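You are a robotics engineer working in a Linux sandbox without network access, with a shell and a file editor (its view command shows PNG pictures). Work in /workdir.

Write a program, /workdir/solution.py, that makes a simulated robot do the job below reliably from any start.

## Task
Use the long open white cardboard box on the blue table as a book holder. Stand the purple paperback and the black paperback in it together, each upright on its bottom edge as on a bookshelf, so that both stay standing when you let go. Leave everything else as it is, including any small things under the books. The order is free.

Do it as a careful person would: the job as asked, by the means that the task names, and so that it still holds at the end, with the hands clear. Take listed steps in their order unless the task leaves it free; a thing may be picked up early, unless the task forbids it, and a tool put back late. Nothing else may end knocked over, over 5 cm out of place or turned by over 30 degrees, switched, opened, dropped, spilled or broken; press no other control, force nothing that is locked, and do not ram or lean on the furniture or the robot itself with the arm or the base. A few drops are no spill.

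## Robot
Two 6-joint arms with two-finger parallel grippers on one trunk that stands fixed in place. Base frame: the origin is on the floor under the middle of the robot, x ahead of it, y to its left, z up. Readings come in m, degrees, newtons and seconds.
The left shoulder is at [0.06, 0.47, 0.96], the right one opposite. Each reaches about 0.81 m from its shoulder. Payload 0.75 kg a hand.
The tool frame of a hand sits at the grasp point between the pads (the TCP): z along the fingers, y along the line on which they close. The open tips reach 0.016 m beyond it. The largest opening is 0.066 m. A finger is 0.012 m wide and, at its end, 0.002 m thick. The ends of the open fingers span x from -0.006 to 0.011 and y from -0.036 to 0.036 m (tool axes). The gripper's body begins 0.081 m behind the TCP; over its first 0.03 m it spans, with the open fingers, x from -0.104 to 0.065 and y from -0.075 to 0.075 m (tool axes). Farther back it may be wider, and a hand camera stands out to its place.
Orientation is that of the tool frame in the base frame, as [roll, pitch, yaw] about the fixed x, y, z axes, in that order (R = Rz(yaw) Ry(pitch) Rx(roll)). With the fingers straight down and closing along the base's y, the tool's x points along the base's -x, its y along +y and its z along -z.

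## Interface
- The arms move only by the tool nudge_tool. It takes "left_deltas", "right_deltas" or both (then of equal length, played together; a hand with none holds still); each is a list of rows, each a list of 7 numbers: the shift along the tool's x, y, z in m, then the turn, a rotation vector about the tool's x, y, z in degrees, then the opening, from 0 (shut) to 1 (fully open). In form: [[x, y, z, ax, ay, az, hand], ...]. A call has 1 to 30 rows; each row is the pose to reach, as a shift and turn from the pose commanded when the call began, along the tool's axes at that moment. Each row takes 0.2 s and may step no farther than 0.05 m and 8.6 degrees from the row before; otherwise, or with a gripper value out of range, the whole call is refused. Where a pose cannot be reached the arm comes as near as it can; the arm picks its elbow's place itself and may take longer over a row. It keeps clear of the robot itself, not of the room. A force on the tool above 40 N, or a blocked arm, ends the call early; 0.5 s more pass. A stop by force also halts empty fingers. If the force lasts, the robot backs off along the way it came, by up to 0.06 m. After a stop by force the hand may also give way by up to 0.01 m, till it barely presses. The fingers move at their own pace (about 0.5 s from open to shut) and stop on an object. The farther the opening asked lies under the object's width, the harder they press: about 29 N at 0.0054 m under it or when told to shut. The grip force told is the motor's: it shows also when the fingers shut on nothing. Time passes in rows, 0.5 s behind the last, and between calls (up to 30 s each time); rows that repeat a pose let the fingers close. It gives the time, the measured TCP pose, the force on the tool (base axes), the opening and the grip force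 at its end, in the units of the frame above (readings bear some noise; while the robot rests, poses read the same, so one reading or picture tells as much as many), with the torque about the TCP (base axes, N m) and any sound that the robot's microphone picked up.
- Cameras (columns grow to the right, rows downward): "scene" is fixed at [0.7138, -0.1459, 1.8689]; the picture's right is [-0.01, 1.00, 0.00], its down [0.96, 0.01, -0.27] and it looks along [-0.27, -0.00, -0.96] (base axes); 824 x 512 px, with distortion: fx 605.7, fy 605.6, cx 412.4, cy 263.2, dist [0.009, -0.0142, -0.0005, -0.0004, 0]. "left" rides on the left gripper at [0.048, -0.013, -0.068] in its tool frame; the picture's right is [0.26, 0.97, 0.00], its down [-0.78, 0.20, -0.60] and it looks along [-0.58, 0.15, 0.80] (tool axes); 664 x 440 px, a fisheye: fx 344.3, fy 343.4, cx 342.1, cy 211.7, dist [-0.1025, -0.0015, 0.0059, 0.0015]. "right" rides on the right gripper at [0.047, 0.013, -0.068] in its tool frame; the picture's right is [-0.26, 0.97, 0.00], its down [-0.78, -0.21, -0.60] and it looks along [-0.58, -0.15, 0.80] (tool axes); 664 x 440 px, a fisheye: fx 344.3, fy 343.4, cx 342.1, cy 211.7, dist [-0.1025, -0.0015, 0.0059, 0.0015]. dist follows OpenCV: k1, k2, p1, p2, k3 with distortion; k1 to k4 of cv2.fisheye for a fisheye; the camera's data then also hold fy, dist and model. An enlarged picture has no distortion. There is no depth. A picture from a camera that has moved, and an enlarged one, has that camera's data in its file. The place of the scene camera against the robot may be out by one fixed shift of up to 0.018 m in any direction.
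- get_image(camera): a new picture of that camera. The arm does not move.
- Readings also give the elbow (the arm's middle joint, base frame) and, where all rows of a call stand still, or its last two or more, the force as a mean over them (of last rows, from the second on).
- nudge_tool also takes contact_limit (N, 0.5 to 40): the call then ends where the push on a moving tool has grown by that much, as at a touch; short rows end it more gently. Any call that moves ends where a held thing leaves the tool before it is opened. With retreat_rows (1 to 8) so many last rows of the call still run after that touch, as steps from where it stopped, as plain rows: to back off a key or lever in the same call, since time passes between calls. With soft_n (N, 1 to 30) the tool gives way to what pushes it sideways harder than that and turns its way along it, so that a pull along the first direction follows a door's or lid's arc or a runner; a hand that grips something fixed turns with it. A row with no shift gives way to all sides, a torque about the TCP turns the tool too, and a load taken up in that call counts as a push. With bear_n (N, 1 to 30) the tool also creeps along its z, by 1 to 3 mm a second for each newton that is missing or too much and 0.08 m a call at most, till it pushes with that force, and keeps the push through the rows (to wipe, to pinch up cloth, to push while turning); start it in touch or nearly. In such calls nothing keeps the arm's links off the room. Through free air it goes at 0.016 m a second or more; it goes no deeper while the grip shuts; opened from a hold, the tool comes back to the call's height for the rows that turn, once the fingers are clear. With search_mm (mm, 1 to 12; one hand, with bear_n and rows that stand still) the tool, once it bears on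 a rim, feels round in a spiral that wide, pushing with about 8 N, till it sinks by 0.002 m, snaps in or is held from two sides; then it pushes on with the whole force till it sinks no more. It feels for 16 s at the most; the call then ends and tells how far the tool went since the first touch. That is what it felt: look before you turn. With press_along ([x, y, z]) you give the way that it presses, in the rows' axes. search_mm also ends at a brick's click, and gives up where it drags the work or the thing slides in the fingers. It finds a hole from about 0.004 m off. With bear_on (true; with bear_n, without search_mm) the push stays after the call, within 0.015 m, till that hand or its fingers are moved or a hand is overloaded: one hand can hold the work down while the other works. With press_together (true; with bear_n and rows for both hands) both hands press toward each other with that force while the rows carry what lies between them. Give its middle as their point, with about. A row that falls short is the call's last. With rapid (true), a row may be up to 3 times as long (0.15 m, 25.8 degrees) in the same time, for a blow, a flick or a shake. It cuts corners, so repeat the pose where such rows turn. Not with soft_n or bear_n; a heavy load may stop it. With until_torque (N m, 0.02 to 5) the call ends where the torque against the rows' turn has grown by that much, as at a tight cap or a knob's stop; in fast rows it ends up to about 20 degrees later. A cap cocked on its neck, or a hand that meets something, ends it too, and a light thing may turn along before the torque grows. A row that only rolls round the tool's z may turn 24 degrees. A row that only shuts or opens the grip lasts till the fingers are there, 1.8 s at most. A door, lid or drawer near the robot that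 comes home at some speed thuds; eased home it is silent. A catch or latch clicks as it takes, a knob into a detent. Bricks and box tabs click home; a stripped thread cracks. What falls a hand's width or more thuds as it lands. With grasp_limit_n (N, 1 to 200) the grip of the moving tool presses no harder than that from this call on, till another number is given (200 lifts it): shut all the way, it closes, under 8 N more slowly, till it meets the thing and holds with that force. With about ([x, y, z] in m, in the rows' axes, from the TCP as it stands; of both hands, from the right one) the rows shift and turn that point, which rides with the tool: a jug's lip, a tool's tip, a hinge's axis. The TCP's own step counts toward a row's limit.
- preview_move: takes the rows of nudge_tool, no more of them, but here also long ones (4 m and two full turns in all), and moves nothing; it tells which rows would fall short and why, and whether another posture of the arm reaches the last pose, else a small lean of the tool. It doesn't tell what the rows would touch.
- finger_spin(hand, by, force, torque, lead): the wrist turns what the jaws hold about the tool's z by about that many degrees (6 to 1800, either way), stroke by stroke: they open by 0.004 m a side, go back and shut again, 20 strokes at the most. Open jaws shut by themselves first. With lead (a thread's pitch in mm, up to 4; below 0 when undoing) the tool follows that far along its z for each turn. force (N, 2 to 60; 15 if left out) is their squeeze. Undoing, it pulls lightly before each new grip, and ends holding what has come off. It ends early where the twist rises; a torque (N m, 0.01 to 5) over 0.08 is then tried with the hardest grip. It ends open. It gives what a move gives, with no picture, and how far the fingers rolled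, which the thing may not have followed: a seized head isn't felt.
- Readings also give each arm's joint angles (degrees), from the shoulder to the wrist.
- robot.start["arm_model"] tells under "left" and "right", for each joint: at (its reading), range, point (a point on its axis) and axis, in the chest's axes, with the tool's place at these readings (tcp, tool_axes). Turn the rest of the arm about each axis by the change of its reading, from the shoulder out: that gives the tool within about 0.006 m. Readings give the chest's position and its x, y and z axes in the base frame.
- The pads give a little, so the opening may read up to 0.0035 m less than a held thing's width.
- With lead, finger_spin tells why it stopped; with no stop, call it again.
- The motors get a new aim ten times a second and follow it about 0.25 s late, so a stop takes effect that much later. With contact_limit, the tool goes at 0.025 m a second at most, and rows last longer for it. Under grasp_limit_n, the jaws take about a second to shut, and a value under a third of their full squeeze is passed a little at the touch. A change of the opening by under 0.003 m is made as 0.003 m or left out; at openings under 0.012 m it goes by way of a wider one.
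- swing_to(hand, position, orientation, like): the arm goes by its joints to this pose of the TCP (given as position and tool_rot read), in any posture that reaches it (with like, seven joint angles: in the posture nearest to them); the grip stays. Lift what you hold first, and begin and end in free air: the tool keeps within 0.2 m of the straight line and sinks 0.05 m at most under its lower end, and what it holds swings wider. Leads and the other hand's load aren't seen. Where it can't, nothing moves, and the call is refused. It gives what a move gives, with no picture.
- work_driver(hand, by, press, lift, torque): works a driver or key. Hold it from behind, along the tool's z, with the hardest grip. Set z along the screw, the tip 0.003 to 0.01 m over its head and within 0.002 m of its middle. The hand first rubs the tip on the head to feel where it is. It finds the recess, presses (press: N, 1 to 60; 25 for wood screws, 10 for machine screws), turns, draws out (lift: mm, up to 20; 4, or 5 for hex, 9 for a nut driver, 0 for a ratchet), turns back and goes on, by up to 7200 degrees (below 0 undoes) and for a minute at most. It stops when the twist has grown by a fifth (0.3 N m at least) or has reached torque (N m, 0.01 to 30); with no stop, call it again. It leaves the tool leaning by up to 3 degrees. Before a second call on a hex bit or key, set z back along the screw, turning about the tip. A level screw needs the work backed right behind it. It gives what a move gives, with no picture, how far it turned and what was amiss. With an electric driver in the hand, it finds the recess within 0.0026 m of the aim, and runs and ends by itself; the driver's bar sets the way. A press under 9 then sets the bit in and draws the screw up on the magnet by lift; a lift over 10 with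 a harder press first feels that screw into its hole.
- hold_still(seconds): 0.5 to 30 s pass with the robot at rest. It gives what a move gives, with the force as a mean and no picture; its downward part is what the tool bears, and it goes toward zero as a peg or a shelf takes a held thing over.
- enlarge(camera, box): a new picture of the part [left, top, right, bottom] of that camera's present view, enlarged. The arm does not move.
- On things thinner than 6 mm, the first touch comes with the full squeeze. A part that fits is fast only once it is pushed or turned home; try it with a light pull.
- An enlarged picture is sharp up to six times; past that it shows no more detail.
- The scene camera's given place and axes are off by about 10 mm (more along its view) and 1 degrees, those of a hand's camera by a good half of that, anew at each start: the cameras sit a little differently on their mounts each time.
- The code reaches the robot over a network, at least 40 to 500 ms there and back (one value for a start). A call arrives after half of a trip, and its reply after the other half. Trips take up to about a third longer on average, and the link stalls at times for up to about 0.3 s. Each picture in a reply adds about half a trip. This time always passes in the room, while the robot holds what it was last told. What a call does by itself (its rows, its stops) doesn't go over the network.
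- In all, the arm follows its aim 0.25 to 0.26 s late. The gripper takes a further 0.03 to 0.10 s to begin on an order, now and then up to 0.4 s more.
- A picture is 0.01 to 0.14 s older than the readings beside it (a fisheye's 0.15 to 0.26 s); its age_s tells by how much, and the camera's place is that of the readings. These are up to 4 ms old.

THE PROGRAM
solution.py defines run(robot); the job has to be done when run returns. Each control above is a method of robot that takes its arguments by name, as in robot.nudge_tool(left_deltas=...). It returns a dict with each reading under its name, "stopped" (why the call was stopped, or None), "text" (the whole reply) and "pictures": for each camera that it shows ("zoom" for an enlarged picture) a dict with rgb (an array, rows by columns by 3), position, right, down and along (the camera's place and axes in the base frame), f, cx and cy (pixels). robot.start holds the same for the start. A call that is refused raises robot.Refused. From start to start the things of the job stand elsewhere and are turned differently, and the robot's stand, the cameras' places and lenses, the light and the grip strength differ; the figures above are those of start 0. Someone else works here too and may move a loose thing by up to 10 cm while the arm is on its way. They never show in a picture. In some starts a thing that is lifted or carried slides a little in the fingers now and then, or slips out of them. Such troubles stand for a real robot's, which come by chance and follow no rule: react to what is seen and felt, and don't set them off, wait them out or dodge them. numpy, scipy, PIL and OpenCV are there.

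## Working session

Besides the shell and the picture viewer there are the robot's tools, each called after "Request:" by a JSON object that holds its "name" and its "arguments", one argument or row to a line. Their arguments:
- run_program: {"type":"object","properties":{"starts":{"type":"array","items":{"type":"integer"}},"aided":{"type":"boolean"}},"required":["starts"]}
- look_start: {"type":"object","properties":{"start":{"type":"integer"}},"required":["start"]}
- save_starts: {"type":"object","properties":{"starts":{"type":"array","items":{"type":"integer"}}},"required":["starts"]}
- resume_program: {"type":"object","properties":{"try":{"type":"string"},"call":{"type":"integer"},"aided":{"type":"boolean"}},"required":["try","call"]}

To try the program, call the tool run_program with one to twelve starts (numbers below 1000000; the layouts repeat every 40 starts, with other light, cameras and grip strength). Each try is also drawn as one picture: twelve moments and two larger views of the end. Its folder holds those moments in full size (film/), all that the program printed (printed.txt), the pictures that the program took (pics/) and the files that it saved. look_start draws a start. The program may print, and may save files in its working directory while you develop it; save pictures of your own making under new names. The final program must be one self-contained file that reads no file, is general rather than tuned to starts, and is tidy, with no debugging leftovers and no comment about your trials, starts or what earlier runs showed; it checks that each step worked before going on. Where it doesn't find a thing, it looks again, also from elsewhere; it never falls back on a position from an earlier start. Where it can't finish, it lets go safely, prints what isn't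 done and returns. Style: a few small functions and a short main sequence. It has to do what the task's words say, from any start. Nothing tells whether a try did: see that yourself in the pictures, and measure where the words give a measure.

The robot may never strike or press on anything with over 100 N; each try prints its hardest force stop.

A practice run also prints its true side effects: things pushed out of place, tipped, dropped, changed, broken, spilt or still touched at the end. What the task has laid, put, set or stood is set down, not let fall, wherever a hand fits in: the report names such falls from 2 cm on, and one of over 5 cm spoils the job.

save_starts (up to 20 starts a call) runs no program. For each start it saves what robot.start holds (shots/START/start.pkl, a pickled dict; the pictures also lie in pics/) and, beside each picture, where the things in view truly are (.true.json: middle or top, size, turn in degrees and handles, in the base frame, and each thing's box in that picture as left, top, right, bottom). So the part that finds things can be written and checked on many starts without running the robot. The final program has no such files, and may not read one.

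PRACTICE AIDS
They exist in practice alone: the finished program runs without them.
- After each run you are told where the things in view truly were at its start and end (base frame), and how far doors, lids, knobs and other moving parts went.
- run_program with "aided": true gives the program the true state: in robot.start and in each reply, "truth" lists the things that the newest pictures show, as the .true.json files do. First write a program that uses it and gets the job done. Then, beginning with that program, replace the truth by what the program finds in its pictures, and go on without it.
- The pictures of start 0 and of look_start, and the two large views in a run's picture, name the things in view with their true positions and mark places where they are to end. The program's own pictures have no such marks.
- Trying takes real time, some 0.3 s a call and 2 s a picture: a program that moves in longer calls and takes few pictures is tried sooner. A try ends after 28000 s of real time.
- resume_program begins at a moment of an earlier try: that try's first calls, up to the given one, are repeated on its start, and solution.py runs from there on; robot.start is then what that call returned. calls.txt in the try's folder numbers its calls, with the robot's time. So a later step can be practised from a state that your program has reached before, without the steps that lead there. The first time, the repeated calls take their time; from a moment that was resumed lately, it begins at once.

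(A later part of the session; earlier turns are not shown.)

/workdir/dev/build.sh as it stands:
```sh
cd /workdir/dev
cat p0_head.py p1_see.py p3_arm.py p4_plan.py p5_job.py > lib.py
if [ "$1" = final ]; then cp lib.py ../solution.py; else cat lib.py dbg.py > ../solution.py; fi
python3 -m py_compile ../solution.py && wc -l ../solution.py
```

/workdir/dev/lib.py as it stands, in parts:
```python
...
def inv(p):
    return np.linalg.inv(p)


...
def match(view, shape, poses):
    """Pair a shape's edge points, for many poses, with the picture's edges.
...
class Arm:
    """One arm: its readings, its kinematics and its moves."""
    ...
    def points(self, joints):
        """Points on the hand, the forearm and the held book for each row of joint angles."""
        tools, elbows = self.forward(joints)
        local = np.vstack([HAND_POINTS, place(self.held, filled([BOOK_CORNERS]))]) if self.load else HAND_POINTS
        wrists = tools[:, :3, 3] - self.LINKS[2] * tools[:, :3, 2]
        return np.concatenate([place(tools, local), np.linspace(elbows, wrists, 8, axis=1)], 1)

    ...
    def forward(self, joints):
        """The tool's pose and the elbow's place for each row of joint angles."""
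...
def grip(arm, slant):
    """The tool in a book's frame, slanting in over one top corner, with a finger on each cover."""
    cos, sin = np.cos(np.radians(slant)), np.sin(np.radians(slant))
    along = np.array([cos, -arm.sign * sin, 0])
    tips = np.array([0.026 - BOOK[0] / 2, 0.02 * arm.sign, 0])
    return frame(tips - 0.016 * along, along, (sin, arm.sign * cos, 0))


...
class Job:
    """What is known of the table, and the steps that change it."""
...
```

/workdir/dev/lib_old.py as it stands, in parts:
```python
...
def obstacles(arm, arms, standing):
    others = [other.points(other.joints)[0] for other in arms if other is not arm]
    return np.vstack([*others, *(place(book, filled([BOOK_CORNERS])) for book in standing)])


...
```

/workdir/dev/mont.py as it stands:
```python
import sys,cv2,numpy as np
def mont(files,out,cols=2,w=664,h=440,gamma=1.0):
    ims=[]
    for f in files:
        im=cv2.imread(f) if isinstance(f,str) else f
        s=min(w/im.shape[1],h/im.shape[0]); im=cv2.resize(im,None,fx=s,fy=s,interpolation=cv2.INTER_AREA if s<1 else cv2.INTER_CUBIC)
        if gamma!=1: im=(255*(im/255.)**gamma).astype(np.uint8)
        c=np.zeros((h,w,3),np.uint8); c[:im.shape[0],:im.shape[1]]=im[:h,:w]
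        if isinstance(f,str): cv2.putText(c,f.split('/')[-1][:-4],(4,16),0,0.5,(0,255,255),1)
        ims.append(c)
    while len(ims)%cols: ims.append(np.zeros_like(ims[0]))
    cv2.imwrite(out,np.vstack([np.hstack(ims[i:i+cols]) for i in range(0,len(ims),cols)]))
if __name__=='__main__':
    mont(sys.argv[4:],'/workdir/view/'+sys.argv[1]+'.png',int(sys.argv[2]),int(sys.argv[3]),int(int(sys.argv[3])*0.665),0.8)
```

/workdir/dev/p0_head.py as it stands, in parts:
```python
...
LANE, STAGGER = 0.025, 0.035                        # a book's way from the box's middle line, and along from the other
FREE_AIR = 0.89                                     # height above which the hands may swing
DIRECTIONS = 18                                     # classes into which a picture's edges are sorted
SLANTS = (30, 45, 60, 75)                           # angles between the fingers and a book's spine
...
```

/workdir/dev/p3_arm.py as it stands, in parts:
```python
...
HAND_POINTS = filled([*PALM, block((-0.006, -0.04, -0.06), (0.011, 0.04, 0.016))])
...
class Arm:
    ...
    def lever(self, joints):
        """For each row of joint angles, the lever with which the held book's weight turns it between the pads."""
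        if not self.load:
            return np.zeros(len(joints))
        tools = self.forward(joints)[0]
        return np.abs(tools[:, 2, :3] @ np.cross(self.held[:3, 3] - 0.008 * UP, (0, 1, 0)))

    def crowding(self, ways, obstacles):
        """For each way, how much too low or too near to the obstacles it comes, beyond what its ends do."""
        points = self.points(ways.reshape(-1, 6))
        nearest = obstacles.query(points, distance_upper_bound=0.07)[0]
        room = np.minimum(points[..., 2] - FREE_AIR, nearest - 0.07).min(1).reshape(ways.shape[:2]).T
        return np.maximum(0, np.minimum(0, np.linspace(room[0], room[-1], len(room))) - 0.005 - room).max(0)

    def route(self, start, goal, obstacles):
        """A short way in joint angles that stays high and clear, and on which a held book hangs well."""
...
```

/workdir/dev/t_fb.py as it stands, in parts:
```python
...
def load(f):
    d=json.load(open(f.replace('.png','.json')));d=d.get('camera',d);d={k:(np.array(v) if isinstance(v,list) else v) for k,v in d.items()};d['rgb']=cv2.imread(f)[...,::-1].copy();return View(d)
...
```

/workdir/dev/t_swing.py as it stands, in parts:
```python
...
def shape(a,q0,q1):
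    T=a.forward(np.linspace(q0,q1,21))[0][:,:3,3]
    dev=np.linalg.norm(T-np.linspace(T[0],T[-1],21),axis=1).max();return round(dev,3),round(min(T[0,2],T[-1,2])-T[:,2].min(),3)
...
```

View /workdir/view/a.png

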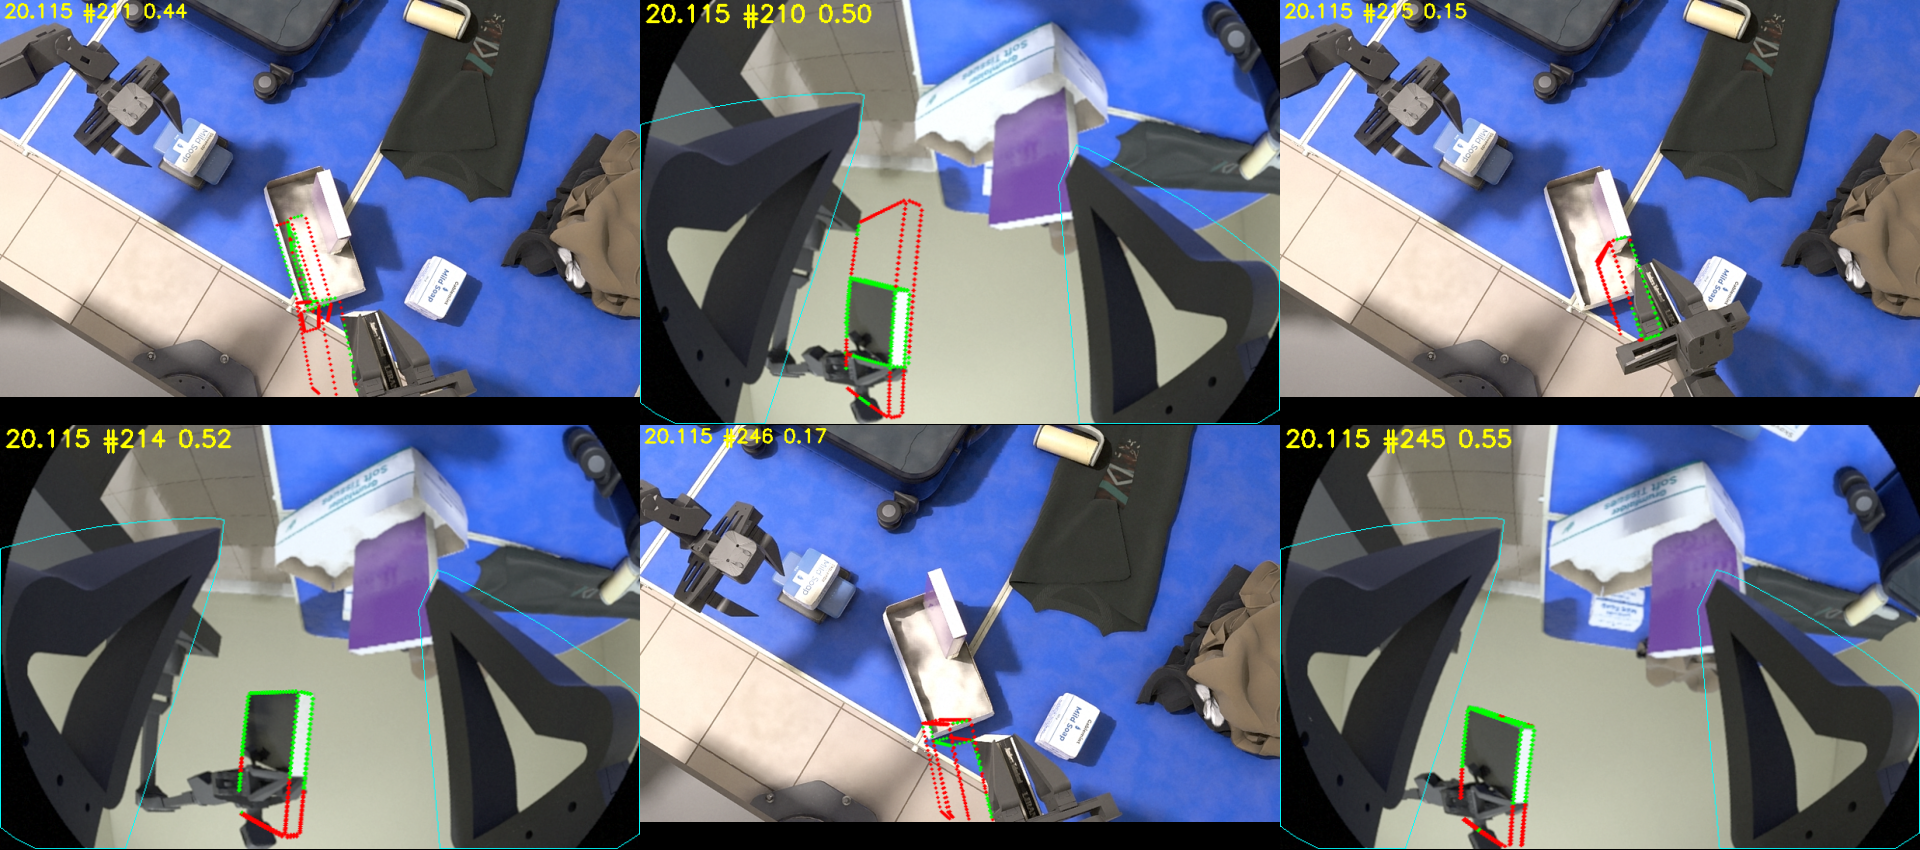

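```bash
cd /workdir/dev; grep -l "leant on" ../runs/*/trace.txt; cat > t_self.py <<'EOF'
import re,glob,sys
from lib import *
class R: Refused=Exception
res=[]
for d in sorted(glob.glob('/workdir/runs/01[789]*')+glob.glob('/workdir/runs/02*')):
    arms={k[0]:Arm(R,k,{}) for k in('left','right')};sl={}
    last={}
    for l in open(d+'/trace.txt'):
        m=re.match(r'PLAN \w+ (\w)\w+ (\d+) (\w)\w+ (\d+)',l)
        if m:
            sl[m[3]]=int(m[4]);sl[m[1]]=int(m[2])
        m=re.match(r'\s+#(\d+) t\d+ (\w) (\S+) p\[(.*?)\] q\[(.*?)\].* w([\d.]+)',l)
        if not m: continue
        a=arms[m[2]];q=np.array(m[5].split(),float);w=float(m[6])
        a.load=w<0.03
        if a.load: a.held=inv(grip(a,sl[m[2]]))
        qs=np.linspace(last.get(m[2],q),q,4);last[m[2]]=q
        P=a.points(qs)[:,:-8];el=a.forward(qs)[1]
        up=np.linspace(np.tile(a.shoulder,(4,1)),el,10,axis=1)
        du=np.linalg.norm(P[:,:,None]-up[:,None],axis=-1).min()
        res.append((du,P[...,0].min(),d[-12:],m[1],m[3][:40],a.load,q))
res.sort(key=lambda r:r[0])
for r in res[:25]: print('%.3f %.3f'%r[:2],*r[2:])
print()
res.sort(key=lambda r:r[1])
for r in res[:25]: print('%.3f %.3f'%r[:2],*r[2:])
EOF
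python3 t_self.py
python3 - <<'EOF'
import re,glob,numpy as np
B=[];A=[]
for d in sorted(glob.glob('/workdir/runs/01[789]*')+glob.glob('/workdir/runs/02*')):
    if d.endswith('020_start115'): continue
    cur=[];i=0
    for l in open(d+'/trace.txt'):
        if l.startswith('PLAN'): i=0
        m=re.match(r'\s+fit (both<see|fit_upright<both) book share ([\d.]+)',l)
        if m: cur.append((m[1],float(m[2])))
        if l.startswith('SEEN'):
            prs=[];
            for k,s in cur:
                if k=='both<see': prs.append([s,0])
                else: prs[-1][1]=s
            b=max(prs,key=sum);B.append((*b,i,d[-12:],l.split()[1]));cur=[];i+=1
B.sort()
print(len(B));print(*B[:25],sep='\n')
print(np.percentile([b[0] for b in B],[1,5,25,50,75]),np.percentile([b[1] for b in B],[1,5,25,50,75]))
print(*[b for b in B if b[2]==0][:10],sep='\n')
EOF
```

```text
../runs/020_start115/trace.txt
0.020 0.041 020_start115 179 swing<travel<travel<stand True [ -6.  -2. 131. -12. 116.  97.]
0.020 0.027 020_start115 180 swing<travel<travel<stand True [ -3.  -8. 133. -22. 115.  97.]
0.022 0.024 020_start115 190 swing<travel<travel<park True [ -8.  -5. 126.   3. 118. 104.]
0.035 0.024 020_start115 187 shift<go<draw_back<_d True [ -4. -12. 128. -24. 125.  92.]
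0.045 0.092 020_start115 191 swing<travel<travel<park True [-13.   2. 122.  30. 110. 115.]
0.050 0.027 020_start115 182 set_fingers<draw_back<_d<run True [ -3.  -8. 133. -21. 115.  97.]
0.057 0.114 020_start115 178 swing<travel<travel<stand True [-12.   9. 125.  17. 116. 106.]
0.071 0.117 /019_start75 192 swing<travel<travel<stand True [  6. -26. 120. -15. 113. 148.]
0.074 0.093 /020_start89 85 swing<travel<travel<stand True [ 16.   4. 117.   3. 115. 101.]
0.076 0.122 /019_start42 165 swing<travel<travel<stand True [ -3.  -2. 118. -10. 116.  99.]
0.076 0.122 /019_start42 166 swing<travel<travel<stand True [  9.  -3. 113. -42. 115.  99.]
0.079 0.042 /019_start65 117 swing<travel<travel<stand True [ 34.  -6. 116.   4. 116. 109.]
0.081 0.126 /017_start29 133 swing<travel<travel<stand True [ 16. -18. 114.   8. 116. 147.]
0.081 0.128 /017_start29 134 swing<travel<travel<stand True [ 36. -20. 113. -23. 111. 136.]
0.088 0.059 /020_start86 107 swing<travel<travel<stand True [ 31.  -4. 114.   5. 115. 110.]
0.091 0.118 /019_start75 191 swing<travel<travel<stand True [  5. -19. 118.  18. 114. 165.]
0.091 0.053 /019_start65 118 swing<travel<travel<stand True [ 54.  -5. 105. -27. 116.  96.]
0.095 0.095 /020_start89 86 swing<travel<travel<stand True [ 31.   2. 105. -28. 112. 100.]
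0.097 0.154 /019_start42 164 swing<travel<travel<stand True [-10.   3. 118.  21. 115. 109.]
0.102 0.123 /019_start75 193 swing<travel<travel<stand True [ 10. -26. 122. -48.  88. 120.]
0.104 0.081 /018_start33 149 swing<travel<travel<stand True [ 31.  -2. 110.   6. 116. 113.]
0.106 0.152 /019_start42 152 swing<travel<travel<park True [-11.   4. 109. -21. 115.  87.]
0.106 0.152 /019_start42 153 swing<travel<travel<park True [-16.   9. 112.  15. 116. 110.]
0.106 0.200 /020_start89 83 swing<travel<travel<stand True [-13.  14. 132.  65. 115. 113.]
0.106 0.106 /020_start89 84 swing<travel<travel<stand True [  2.   8. 128.  34. 115. 103.]

0.243 -0.099 /020_start89 156 swing<travel<travel<stand True [ 74. -12.  96.  22.  58.  39.]
0.246 -0.099 /020_start89 155 swing<travel<travel<stand True [ 68. -16.  97.  55.  65.  37.]
0.212 -0.052 /017_start24 217 shift<go<draw_back<_d False [ 102.  -14.  118.  126.  -86. -169.]
0.210 -0.052 /017_start24 192 shift<go<draw_back<_d False [ 102.  -14.  118.  126.  -86. -169.]
0.224 -0.052 /017_start24 197 swing<travel<travel<park False [  82.  -15.  115.  106.  -55. -145.]
0.224 -0.052 /017_start24 222 swing<travel<travel<park False [  82.  -14.  115.  106.  -55. -144.]
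0.212 -0.052 /017_start24 215 shift<go<let_go<draw_back False [ 102.   -6.  130.  123.  -74. -151.]
0.212 -0.052 /017_start24 216 set_fingers<let_go<draw_back<_d False [ 102.   -6.  130.  123.  -74. -151.]
0.210 -0.051 /017_start24 190 shift<go<let_go<draw_back False [ 102.   -6.  131.  123.  -73. -151.]
0.210 -0.051 /017_start24 191 set_fingers<let_go<draw_back<_d False [ 102.   -6.  131.  123.  -73. -151.]
0.242 -0.032 /020_start89 157 swing<travel<travel<stand True [ 73.  -6.  96. -11.  50.  45.]
0.247 -0.027 /020_start89 154 swing<travel<travel<stand True [ 52. -17.  97.  89.  68.  44.]
0.215 0.010 /017_start24 214 set_fingers<let_go<draw_back<_d False [  89.    0.  133.  113.  -59. -147.]
0.215 0.010 /017_start24 189 set_fingers<let_go<draw_back<_d False [  89.    0.  133.  113.  -59. -147.]
0.212 0.011 /017_start24 211 swing<travel<travel<grasp False [  89.    0.  133.  113.  -59. -146.]
0.213 0.015 /017_start24 186 swing<travel<travel<grasp False [  88.    0.  133.  112.  -59. -147.]
0.022 0.024 020_start115 190 swing<travel<travel<park True [ -8.  -5. 126.   3. 118. 104.]
0.035 0.024 020_start115 187 shift<go<draw_back<_d True [ -4. -12. 128. -24. 125.  92.]
0.020 0.027 020_start115 180 swing<travel<travel<stand True [ -3.  -8. 133. -22. 115.  97.]
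0.050 0.027 020_start115 182 set_fingers<draw_back<_d<run True [ -3.  -8. 133. -21. 115.  97.]
0.242 0.034 /017_start25 152 swing<travel<travel<stand True [66.  4. 75. 40. 47. 56.]
0.242 0.034 /017_start25 153 swing<travel<travel<stand True [71.  6. 75.  7. 52. 63.]
0.212 0.036 /018_start38 156 swing<travel<travel<stand True [ 85.   3.  93. -58.  69.  80.]
0.253 0.036 /018_start38 157 shift<go<stand<run True [ 80.   3.  93. -60.  60.  83.]
0.020 0.041 020_start115 179 swing<travel<travel<stand True [ -6.  -2. 131. -12. 116.  97.]
598
(0.54, 0.37, 6, '018_start104', '#103')
(0.56, 0.27, 3, '018_start104', '#91')
(0.56, 0.67, 6, '/019_start72', '#113')
(0.56, 0.78, 3, '/020_start88', '#100')
(0.57, 0.43, 5, '018_start104', '#98')
(0.57, 0.73, 2, '/020_start88', '#97')
(0.59, 0.34, 4, '018_start104', '#95')
(0.6, 0.57, 3, '/019_start79', '#97')
(0.6, 0.69, 2, '/018_start39', '#96')
(0.61, 0.72, 4, '/020_start88', '#105')
(0.62, 0.5, 2, '/019_start61', '#160')
(0.62, 0.74, 3, '/018_start39', '#99')
(0.62, 0.78, 1, '/019_start42', '#177')
(0.63, 0.33, 5, '/017_start24', '#157')
(0.63, 0.75, 3, '/017_start32', '#98')
(0.64, 0.7, 1, '/019_start72', '#172')
(0.64, 0.75, 4, '/017_start32', '#102')
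(0.65, 0.3, 2, '018_start104', '#86')
(0.65, 0.3, 4, '/017_start24', '#153')
(0.65, 0.31, 3, '/017_start24', '#148')
(0.65, 0.56, 1, '/019_start61', '#156')
(0.65, 0.7, 1, '/017_start30', '#81')
(0.65, 0.75, 3, '/020_start85', '#176')
(0.65, 0.83, 1, '018_start200', '#49')
(0.66, 0.45, 3, '/019_start72', '#100')
[0.5894 0.6685 0.77   0.81   0.85  ] [0.2497 0.4285 0.63   0.71   0.76  ]
(0.66, 0.72, 0, '/017_start30', '#76')
(0.66, 0.76, 0, '/019_start42', '#172')
(0.71, 0.67, 0, '/020_start80', '#44')
(0.72, 0.55, 0, '/020_start85', '#165')
(0.72, 0.64, 0, '/019_start72', '#167')
(0.72, 0.66, 0, '/017_start25', '#88')
(0.74, 0.7, 0, '/017_start32', '#163')
(0.74, 0.71, 0, '018_start200', '#45')
(0.74, 0.72, 0, '/019_start72', '#87')
(0.75, 0.55, 0, '018_start104', '#159')
```

```bash
cd /workdir/dev; cp lib.py lib_old.py; cat > ed.py <<'EOF'
def sub(path, pairs):
    s=open(path).read()
    for a,b in pairs:
        assert s.count(a)==1,(path,a,s.count(a))
        s=s.replace(a,b)
    open(path,'w').write(s)
EOF
python3 - <<'EOF'
from ed import sub
sub('p3_arm.py',[('''    def crowding(self, ways, obstacles):
        """For each way, how much too low or too near to the obstacles it comes, beyond what its ends do."""
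        points = self.points(ways.reshape(-1, 6))
        nearest = obstacles.query(points, distance_upper_bound=0.07)[0]
        room = np.minimum(points[..., 2] - FREE_AIR, nearest - 0.07).min(1).reshape(ways.shape[:2]).T
        return np.maximum(0, np.minimum(0, np.linspace(room[0], room[-1], len(room))) - 0.005 - room).max(0)
''','''    def rooms(self, joints, obstacles):
        """For each row of joint angles, the room to spare below, from the trunk, the obstacles and the arm itself."""
        points = self.points(joints)
        hand, book, forearm = np.split(points, [len(HAND_POINTS), -8], axis=1)
        links = np.hstack([np.linspace(self.shoulder, forearm[:, 0], 8, axis=1), forearm])
        rooms = [points[..., 2] - FREE_AIR, np.hstack([hand, book])[..., 0] - TRUNK,
                 obstacles.query(points, distance_upper_bound=0.1)[0] - 0.07,
                 np.linalg.norm(book[:, :, None] - links[:, None], axis=-1).min(2) - 0.12]
        return np.stack([room.min(1, initial=0.03) for room in rooms], -1)

    def crowding(self, ways, obstacles):
        """For each way, by how much it lacks room, beyond what its ends do."""
        room = self.rooms(ways.reshape(-1, 6), obstacles).reshape(*ways.shape[:2], -1).swapaxes(0, 1)
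        return np.maximum(0, np.minimum(0, np.linspace(room[0], room[-1], len(room))) - 0.005 - room).max((0, 2))
''')])
sub('p0_head.py',[('''FREE_AIR = 0.89                                     # height above which the hands may swing
''','''FREE_AIR, TRUNK = 0.89, 0.1                         # the hands swing above this z and ahead of this x
''')])
EOF
sh build.sh
cat > t_route.py <<'EOF'
import re,glob,sys,time,pickle
import lib,lib_old
import numpy as np
from scipy.spatial import cKDTree
class R: Refused=Exception
cases=[]
for d in sorted(glob.glob('/workdir/runs/019*')+glob.glob('/workdir/runs/020*')):
    sl={};last={};load={};cur=None
    for l in open(d+'/trace.txt'):
        m=re.match(r'PLAN \w+ (\w)\w+ (\d+) (\w)\w+ (\d+)',l)
        if m: sl[m[3]]=int(m[4]);sl[m[1]]=int(m[2])
        m=re.match(r'\s+#(\d+) t\d+ (\w) (\S+) p\[(.*?)\] q\[(.*?)\].* w([\d.]+)',l)
        if not m:
            if l.startswith('#'): cur=None
            continue
        q=np.array(m[5].split(),float);k=m[2];load[k]=float(m[6])<0.03
        if m[3].startswith('swing'):
            o='l' if k=='r' else 'r'
            if (cur is None or cur['k']!=k) and k in last and o in last:
                cur=dict(d=d[-12:],n=m[1],k=k,start=last[k],other=last[o],load=load[k],oload=load[o],sl=dict(sl),who=m[3].split('<')[-1]);cases.append(cur)
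            if cur and cur['k']==k: cur['goal']=q
        else: cur=None
        last[k]=q
def mk(L,k,load,sl):
    a=L.Arm(R,'left' if k=='l' else 'right',{});a.load=load
    if load: a.held=L.inv(L.grip(a,sl[k]))
    return a
if __name__=='__main__':
  out=[]
  for c in cases:
    o='l' if c['k']=='r' else 'r'
    row=[]
    for L in (lib_old,lib):
        a=mk(L,c['k'],c['load'],c['sl']);ob=cKDTree(mk(L,o,c['oload'],c['sl']).points(c['other'])[0]);t=time.time()
        try: w=a.route(c['start'],c['goal'],ob)
        except L.Trouble: row+=[np.nan]*5;continue
        r=mk(lib,c['k'],c['load'],c['sl']).rooms(w,ob).min(0)
        row+=[a.lever(w).max(),r[1]+0.1,r[3]+0.12,np.abs(np.diff(w,axis=0)).max(1).sum(),time.time()-t]
    out.append(row)
    if not (np.allclose(row[:3],row[5:8],atol=0.01)) : print(c['d'],c['n'],c['k'],c['who'],c['load'],c['sl'].get(c['k']),np.round(row[:5],3).tolist(),np.round(row[5:],3).tolist())
  out=np.array(out);print(len(out),np.isnan(out).sum(0),np.nanmax(out,0).round(3),np.nanmin(out,0).round(3))
EOF
OMP_NUM_THREADS=1 python3 t_route.py
```

```text
1249 ../solution.py
/019_start52 145 l stand True 60 [0.03, 0.086, 0.129, 156.975, 0.263] [0.027, 0.086, 0.149, 181.819, 0.466]
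/019_start57 62 r park True 75 [0.041, 0.13, 0.15, 290.018, 0.285] [0.029, 0.13, 0.15, 272.007, 0.496]
020_start115 177 r stand True 75 [0.02, 0.027, 0.019, 107.0, 0.288] [0.03, 0.027, 0.053, 213.9, 0.461]
020_start115 190 r park True 75 [0.029, 0.024, 0.019, 108.0, 0.003] [0.024, 0.024, 0.035, 132.297, 0.507]
020_start115 201 r stand True 75 [0.028, 0.124, 0.071, 232.626, 0.304] [0.03, 0.13, 0.15, 267.718, 0.485]
020_start116 146 r park True 75 [0.028, 0.13, 0.077, 289.395, 0.297] [0.033, 0.13, 0.15, 251.856, 0.527]
/020_start81 40 l stand True 60 [0.03, 0.13, 0.124, 192.701, 0.276] [0.026, 0.13, 0.15, 199.281, 0.466]
/020_start84 116 l stand True 75 [0.029, 0.13, 0.131, 229.0, 0.256] [0.03, 0.13, 0.15, 229.0, 0.46]
/020_start86 105 r stand True 60 [0.027, 0.098, 0.073, 178.11, 0.262] [0.029, 0.107, 0.149, 155.234, 0.497]
/020_start87 146 r stand True 60 [0.026, -0.01, 0.064, 162.364, 0.268] [0.03, 0.114, 0.149, 157.869, 0.511]
/020_start89 83 l stand True 75 [0.027, 0.103, 0.064, 250.755, 0.277] [0.029, 0.13, 0.129, 199.805, 0.478]
/020_start89 152 l stand True 60 [0.03, 0.122, 0.15, 212.971, 0.277] [0.028, 0.123, 0.121, 181.885, 0.471]
457 [0 0 0 0 0 0 0 0 0 0] [4.10000e-02 1.30000e-01 1.50000e-01 3.32797e+02 3.04000e-01 3.70000e-02
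 1.30000e-01 1.50000e-01 3.31263e+02 5.56000e-01] [ 0.0e+00 -1.0e-02  1.9e-02  1.1e+01  1.0e-03  0.0e+00  2.4e-02  3.5e-02
  1.1e+01  1.0e-03]
```

```bash
cd /workdir/dev; cat > tmp_hold.py <<'EOF'


import pickle
def run(robot):
    warnings.simplefilter("ignore")
    job=Job(robot);out={}
    for arm in job.arms:
        if arm.width<0.03:
            out['own']=robot.get_image(camera=arm.side)['pictures'][arm.side]
            out['side']=arm.side;out['readings']={k:v for k,v in robot.start.items() if k not in('pictures','text')}
            out['scene']=robot.get_image(camera='scene')['pictures']['scene']
    pickle.dump(out,open('hold.pkl','wb'))
EOF
cat lib.py tmp_hold.py > ../solution.py; for s in 116 83 80; do grep -n "SURVEY" -B4 ../runs/020_start$s/trace.txt | grep -E "swing" | cut -c1-140; echo; done
```

```text
44-   #35 t44 r swing<travel<travel<park p[ 0.458 -0.34   1.003] q[ -6   7 135 -66 -69 -55] F[-11   3   2] w0.0217  
45-   #36 t45 r swing<travel<travel<park p[ 0.447 -0.411  1.023] q[-22   9 128 -84 -84 -46] F[-11   5   0] w0.0217  
216-   #153 t209 r swing<travel<travel<park p[ 0.454 -0.415  1.026] q[-22  17 114  85  95 138] F[3 1 2] w0.0217  

87-   #73 t100 r swing<travel<travel<park p[ 0.564 -0.366  1.353] q[-2 -2 82 98 37 82] F[16  2  7] w0.0216  
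88-   #74 t102 r swing<travel<travel<park p[ 0.569 -0.443  1.188] q[-17   6  98 102  64 112] F[4 1 4] w0.0216  
89-   #75 t103 r swing<travel<travel<park p[ 0.455 -0.415  1.026] q[-22  17 115  85  95 138] F[3 1 3] w0.0216  
250-   #163 t241 r swing<travel<travel<park p[ 0.452 -0.413  1.015] q[-22  11 128 -84 -84 -47] F[ 13  -3 -10] w0.0216  

40-   #31 t48 l swing<travel<travel<park p[0.452 0.413 1.014] q[-22  11 127 -84 -84 -46] F[ 13   3 -10] w0.0218  
168-   #106 t177 r swing<travel<travel<park p[ 0.454 -0.414  1.027] q[-22  17 115  85  94 138] F[2 1 2] w0.0215  
```

Request:
{"name": "resume_program", "arguments": {
  "try": "runs/020_start115",
  "call": 193
}}

```text
start 115: the program ran to its end; ended at 273 s after 2 calls; force stops 0; side effects: paperback is still touched; picture: runs/021_start115/film.png
truly, at the start (base frame, m): paperback middle [0.551, -0.288, 0.799], turned 88.0 degrees; tissue box middle [0.519, -0.074, 0.756], turned -132.0 degrees; paperback middle [0.55, 0.207, 0.799], turned 88.0 degrees; soap box middle [0.55, 0.2, 0.771], turned 180.0 degrees; power bank middle [0.55, 0.2, 0.746], turned -180.0 degrees; wallet middle [0.55, 0.2, 0.729], turned 180.0 degrees; soap box middle [0.55, -0.3, 0.737], turned 180.0 degrees
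truly, at the end (base frame, m): paperback middle [0.553, -0.079, 0.812], turned -43.0 degrees; tissue box middle [0.519, -0.074, 0.756], turned -132.0 degrees; paperback middle [0.512, -0.508, 1.038], turned 21.0 degrees; soap box middle [0.55, -0.3, 0.771], turned 180.0 degrees; soap box middle [0.55, -0.3, 0.737], turned 180.0 degrees
truly, parts that move: back right wheel turns from 0 (shut) to 360 (open) degrees: 0 at the start, 0 to 0 on the way, 0 at the end; back right castor turns from 0 (shut) to 360 (open) degrees: -2.2 at the start, -2.2 to -2.2 on the way, -2.2 at the end; back left wheel turns from 0 (shut) to 360 (open) degrees: -0 at the start, -0 to -0 on the way, -0 at the end; lid inner wheel turns from 0 (shut) to 360 (open) degrees: 0 at the start, 0 to 0 on the way, 0 at the end; back left castor turns from 0 (shut) to 360 (open) degrees: 2.2 at the start, 2.2 to 2.2 on the way, 2.2 at the end; lid outer wheel turns from 0 (shut) to 360 (open) degrees: -0 at the start, -0 to -0 on the way, -0 at the end; lid outer castor turns from 0 (shut) to 360 (open) degrees: -2 at the start, -2 to -2 on the way, -2 at the end
```

Request:
{"name": "resume_program", "arguments": {
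  "try": "runs/020_start115",
  "call": 169
}}

```text
start 115: the program ran to its end; ended at 240 s after 2 calls; force stops 0; side effects: paperback is still touched; picture: runs/022_start115/film.png
truly, at the start (base frame, m): paperback middle [0.551, -0.288, 0.799], turned 88.0 degrees; tissue box middle [0.519, -0.074, 0.756], turned -132.0 degrees; paperback middle [0.55, 0.207, 0.799], turned 88.0 degrees; soap box middle [0.55, 0.2, 0.771], turned 180.0 degrees; power bank middle [0.55, 0.2, 0.746], turned -180.0 degrees; wallet middle [0.55, 0.2, 0.729], turned 180.0 degrees; soap box middle [0.55, -0.3, 0.737], turned 180.0 degrees
truly, at the end (base frame, m): paperback middle [0.553, -0.079, 0.812], turned -43.0 degrees; tissue box middle [0.519, -0.074, 0.756], turned -132.0 degrees; paperback middle [0.545, -0.415, 1.045], turned -108.0 degrees; soap box middle [0.55, -0.3, 0.771], turned 180.0 degrees; soap box middle [0.55, -0.3, 0.737], turned 180.0 degrees
truly, parts that move: back right wheel turns from 0 (shut) to 360 (open) degrees: 0 at the start, 0 to 0 on the way, 0 at the end; back right castor turns from 0 (shut) to 360 (open) degrees: -2.2 at the start, -2.2 to -2.2 on the way, -2.2 at the end; back left wheel turns from 0 (shut) to 360 (open) degrees: -0 at the start, -0 to -0 on the way, -0 at the end; lid inner wheel turns from 0 (shut) to 360 (open) degrees: 0 at the start, 0 to 0 on the way, 0 at the end; back left castor turns from 0 (shut) to 360 (open) degrees: 2.2 at the start, 2.2 to 2.2 on the way, 2.2 at the end; lid outer wheel turns from 0 (shut) to 360 (open) degrees: -0 at the start, -0 to -0 on the way, -0 at the end; lid outer castor turns from 0 (shut) to 360 (open) degrees: -2 at the start, -2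 to -2 on the way, -2 at the end
```

```bash
cd /workdir/dev; python3 - <<'EOF'
import pickle,cv2,numpy as np
from mont import mont
ims=[]
for r in ('021','022'):
    h=pickle.load(open(f'/workdir/runs/{r}_start115/hold.pkl','rb'))
    ims+=[h['own']['rgb'][...,::-1].copy(),h['scene']['rgb'][...,::-1].copy()]
mont(ims,'/workdir/view/a.png',2,700,450)
EOF
```

```text
(no output)
```

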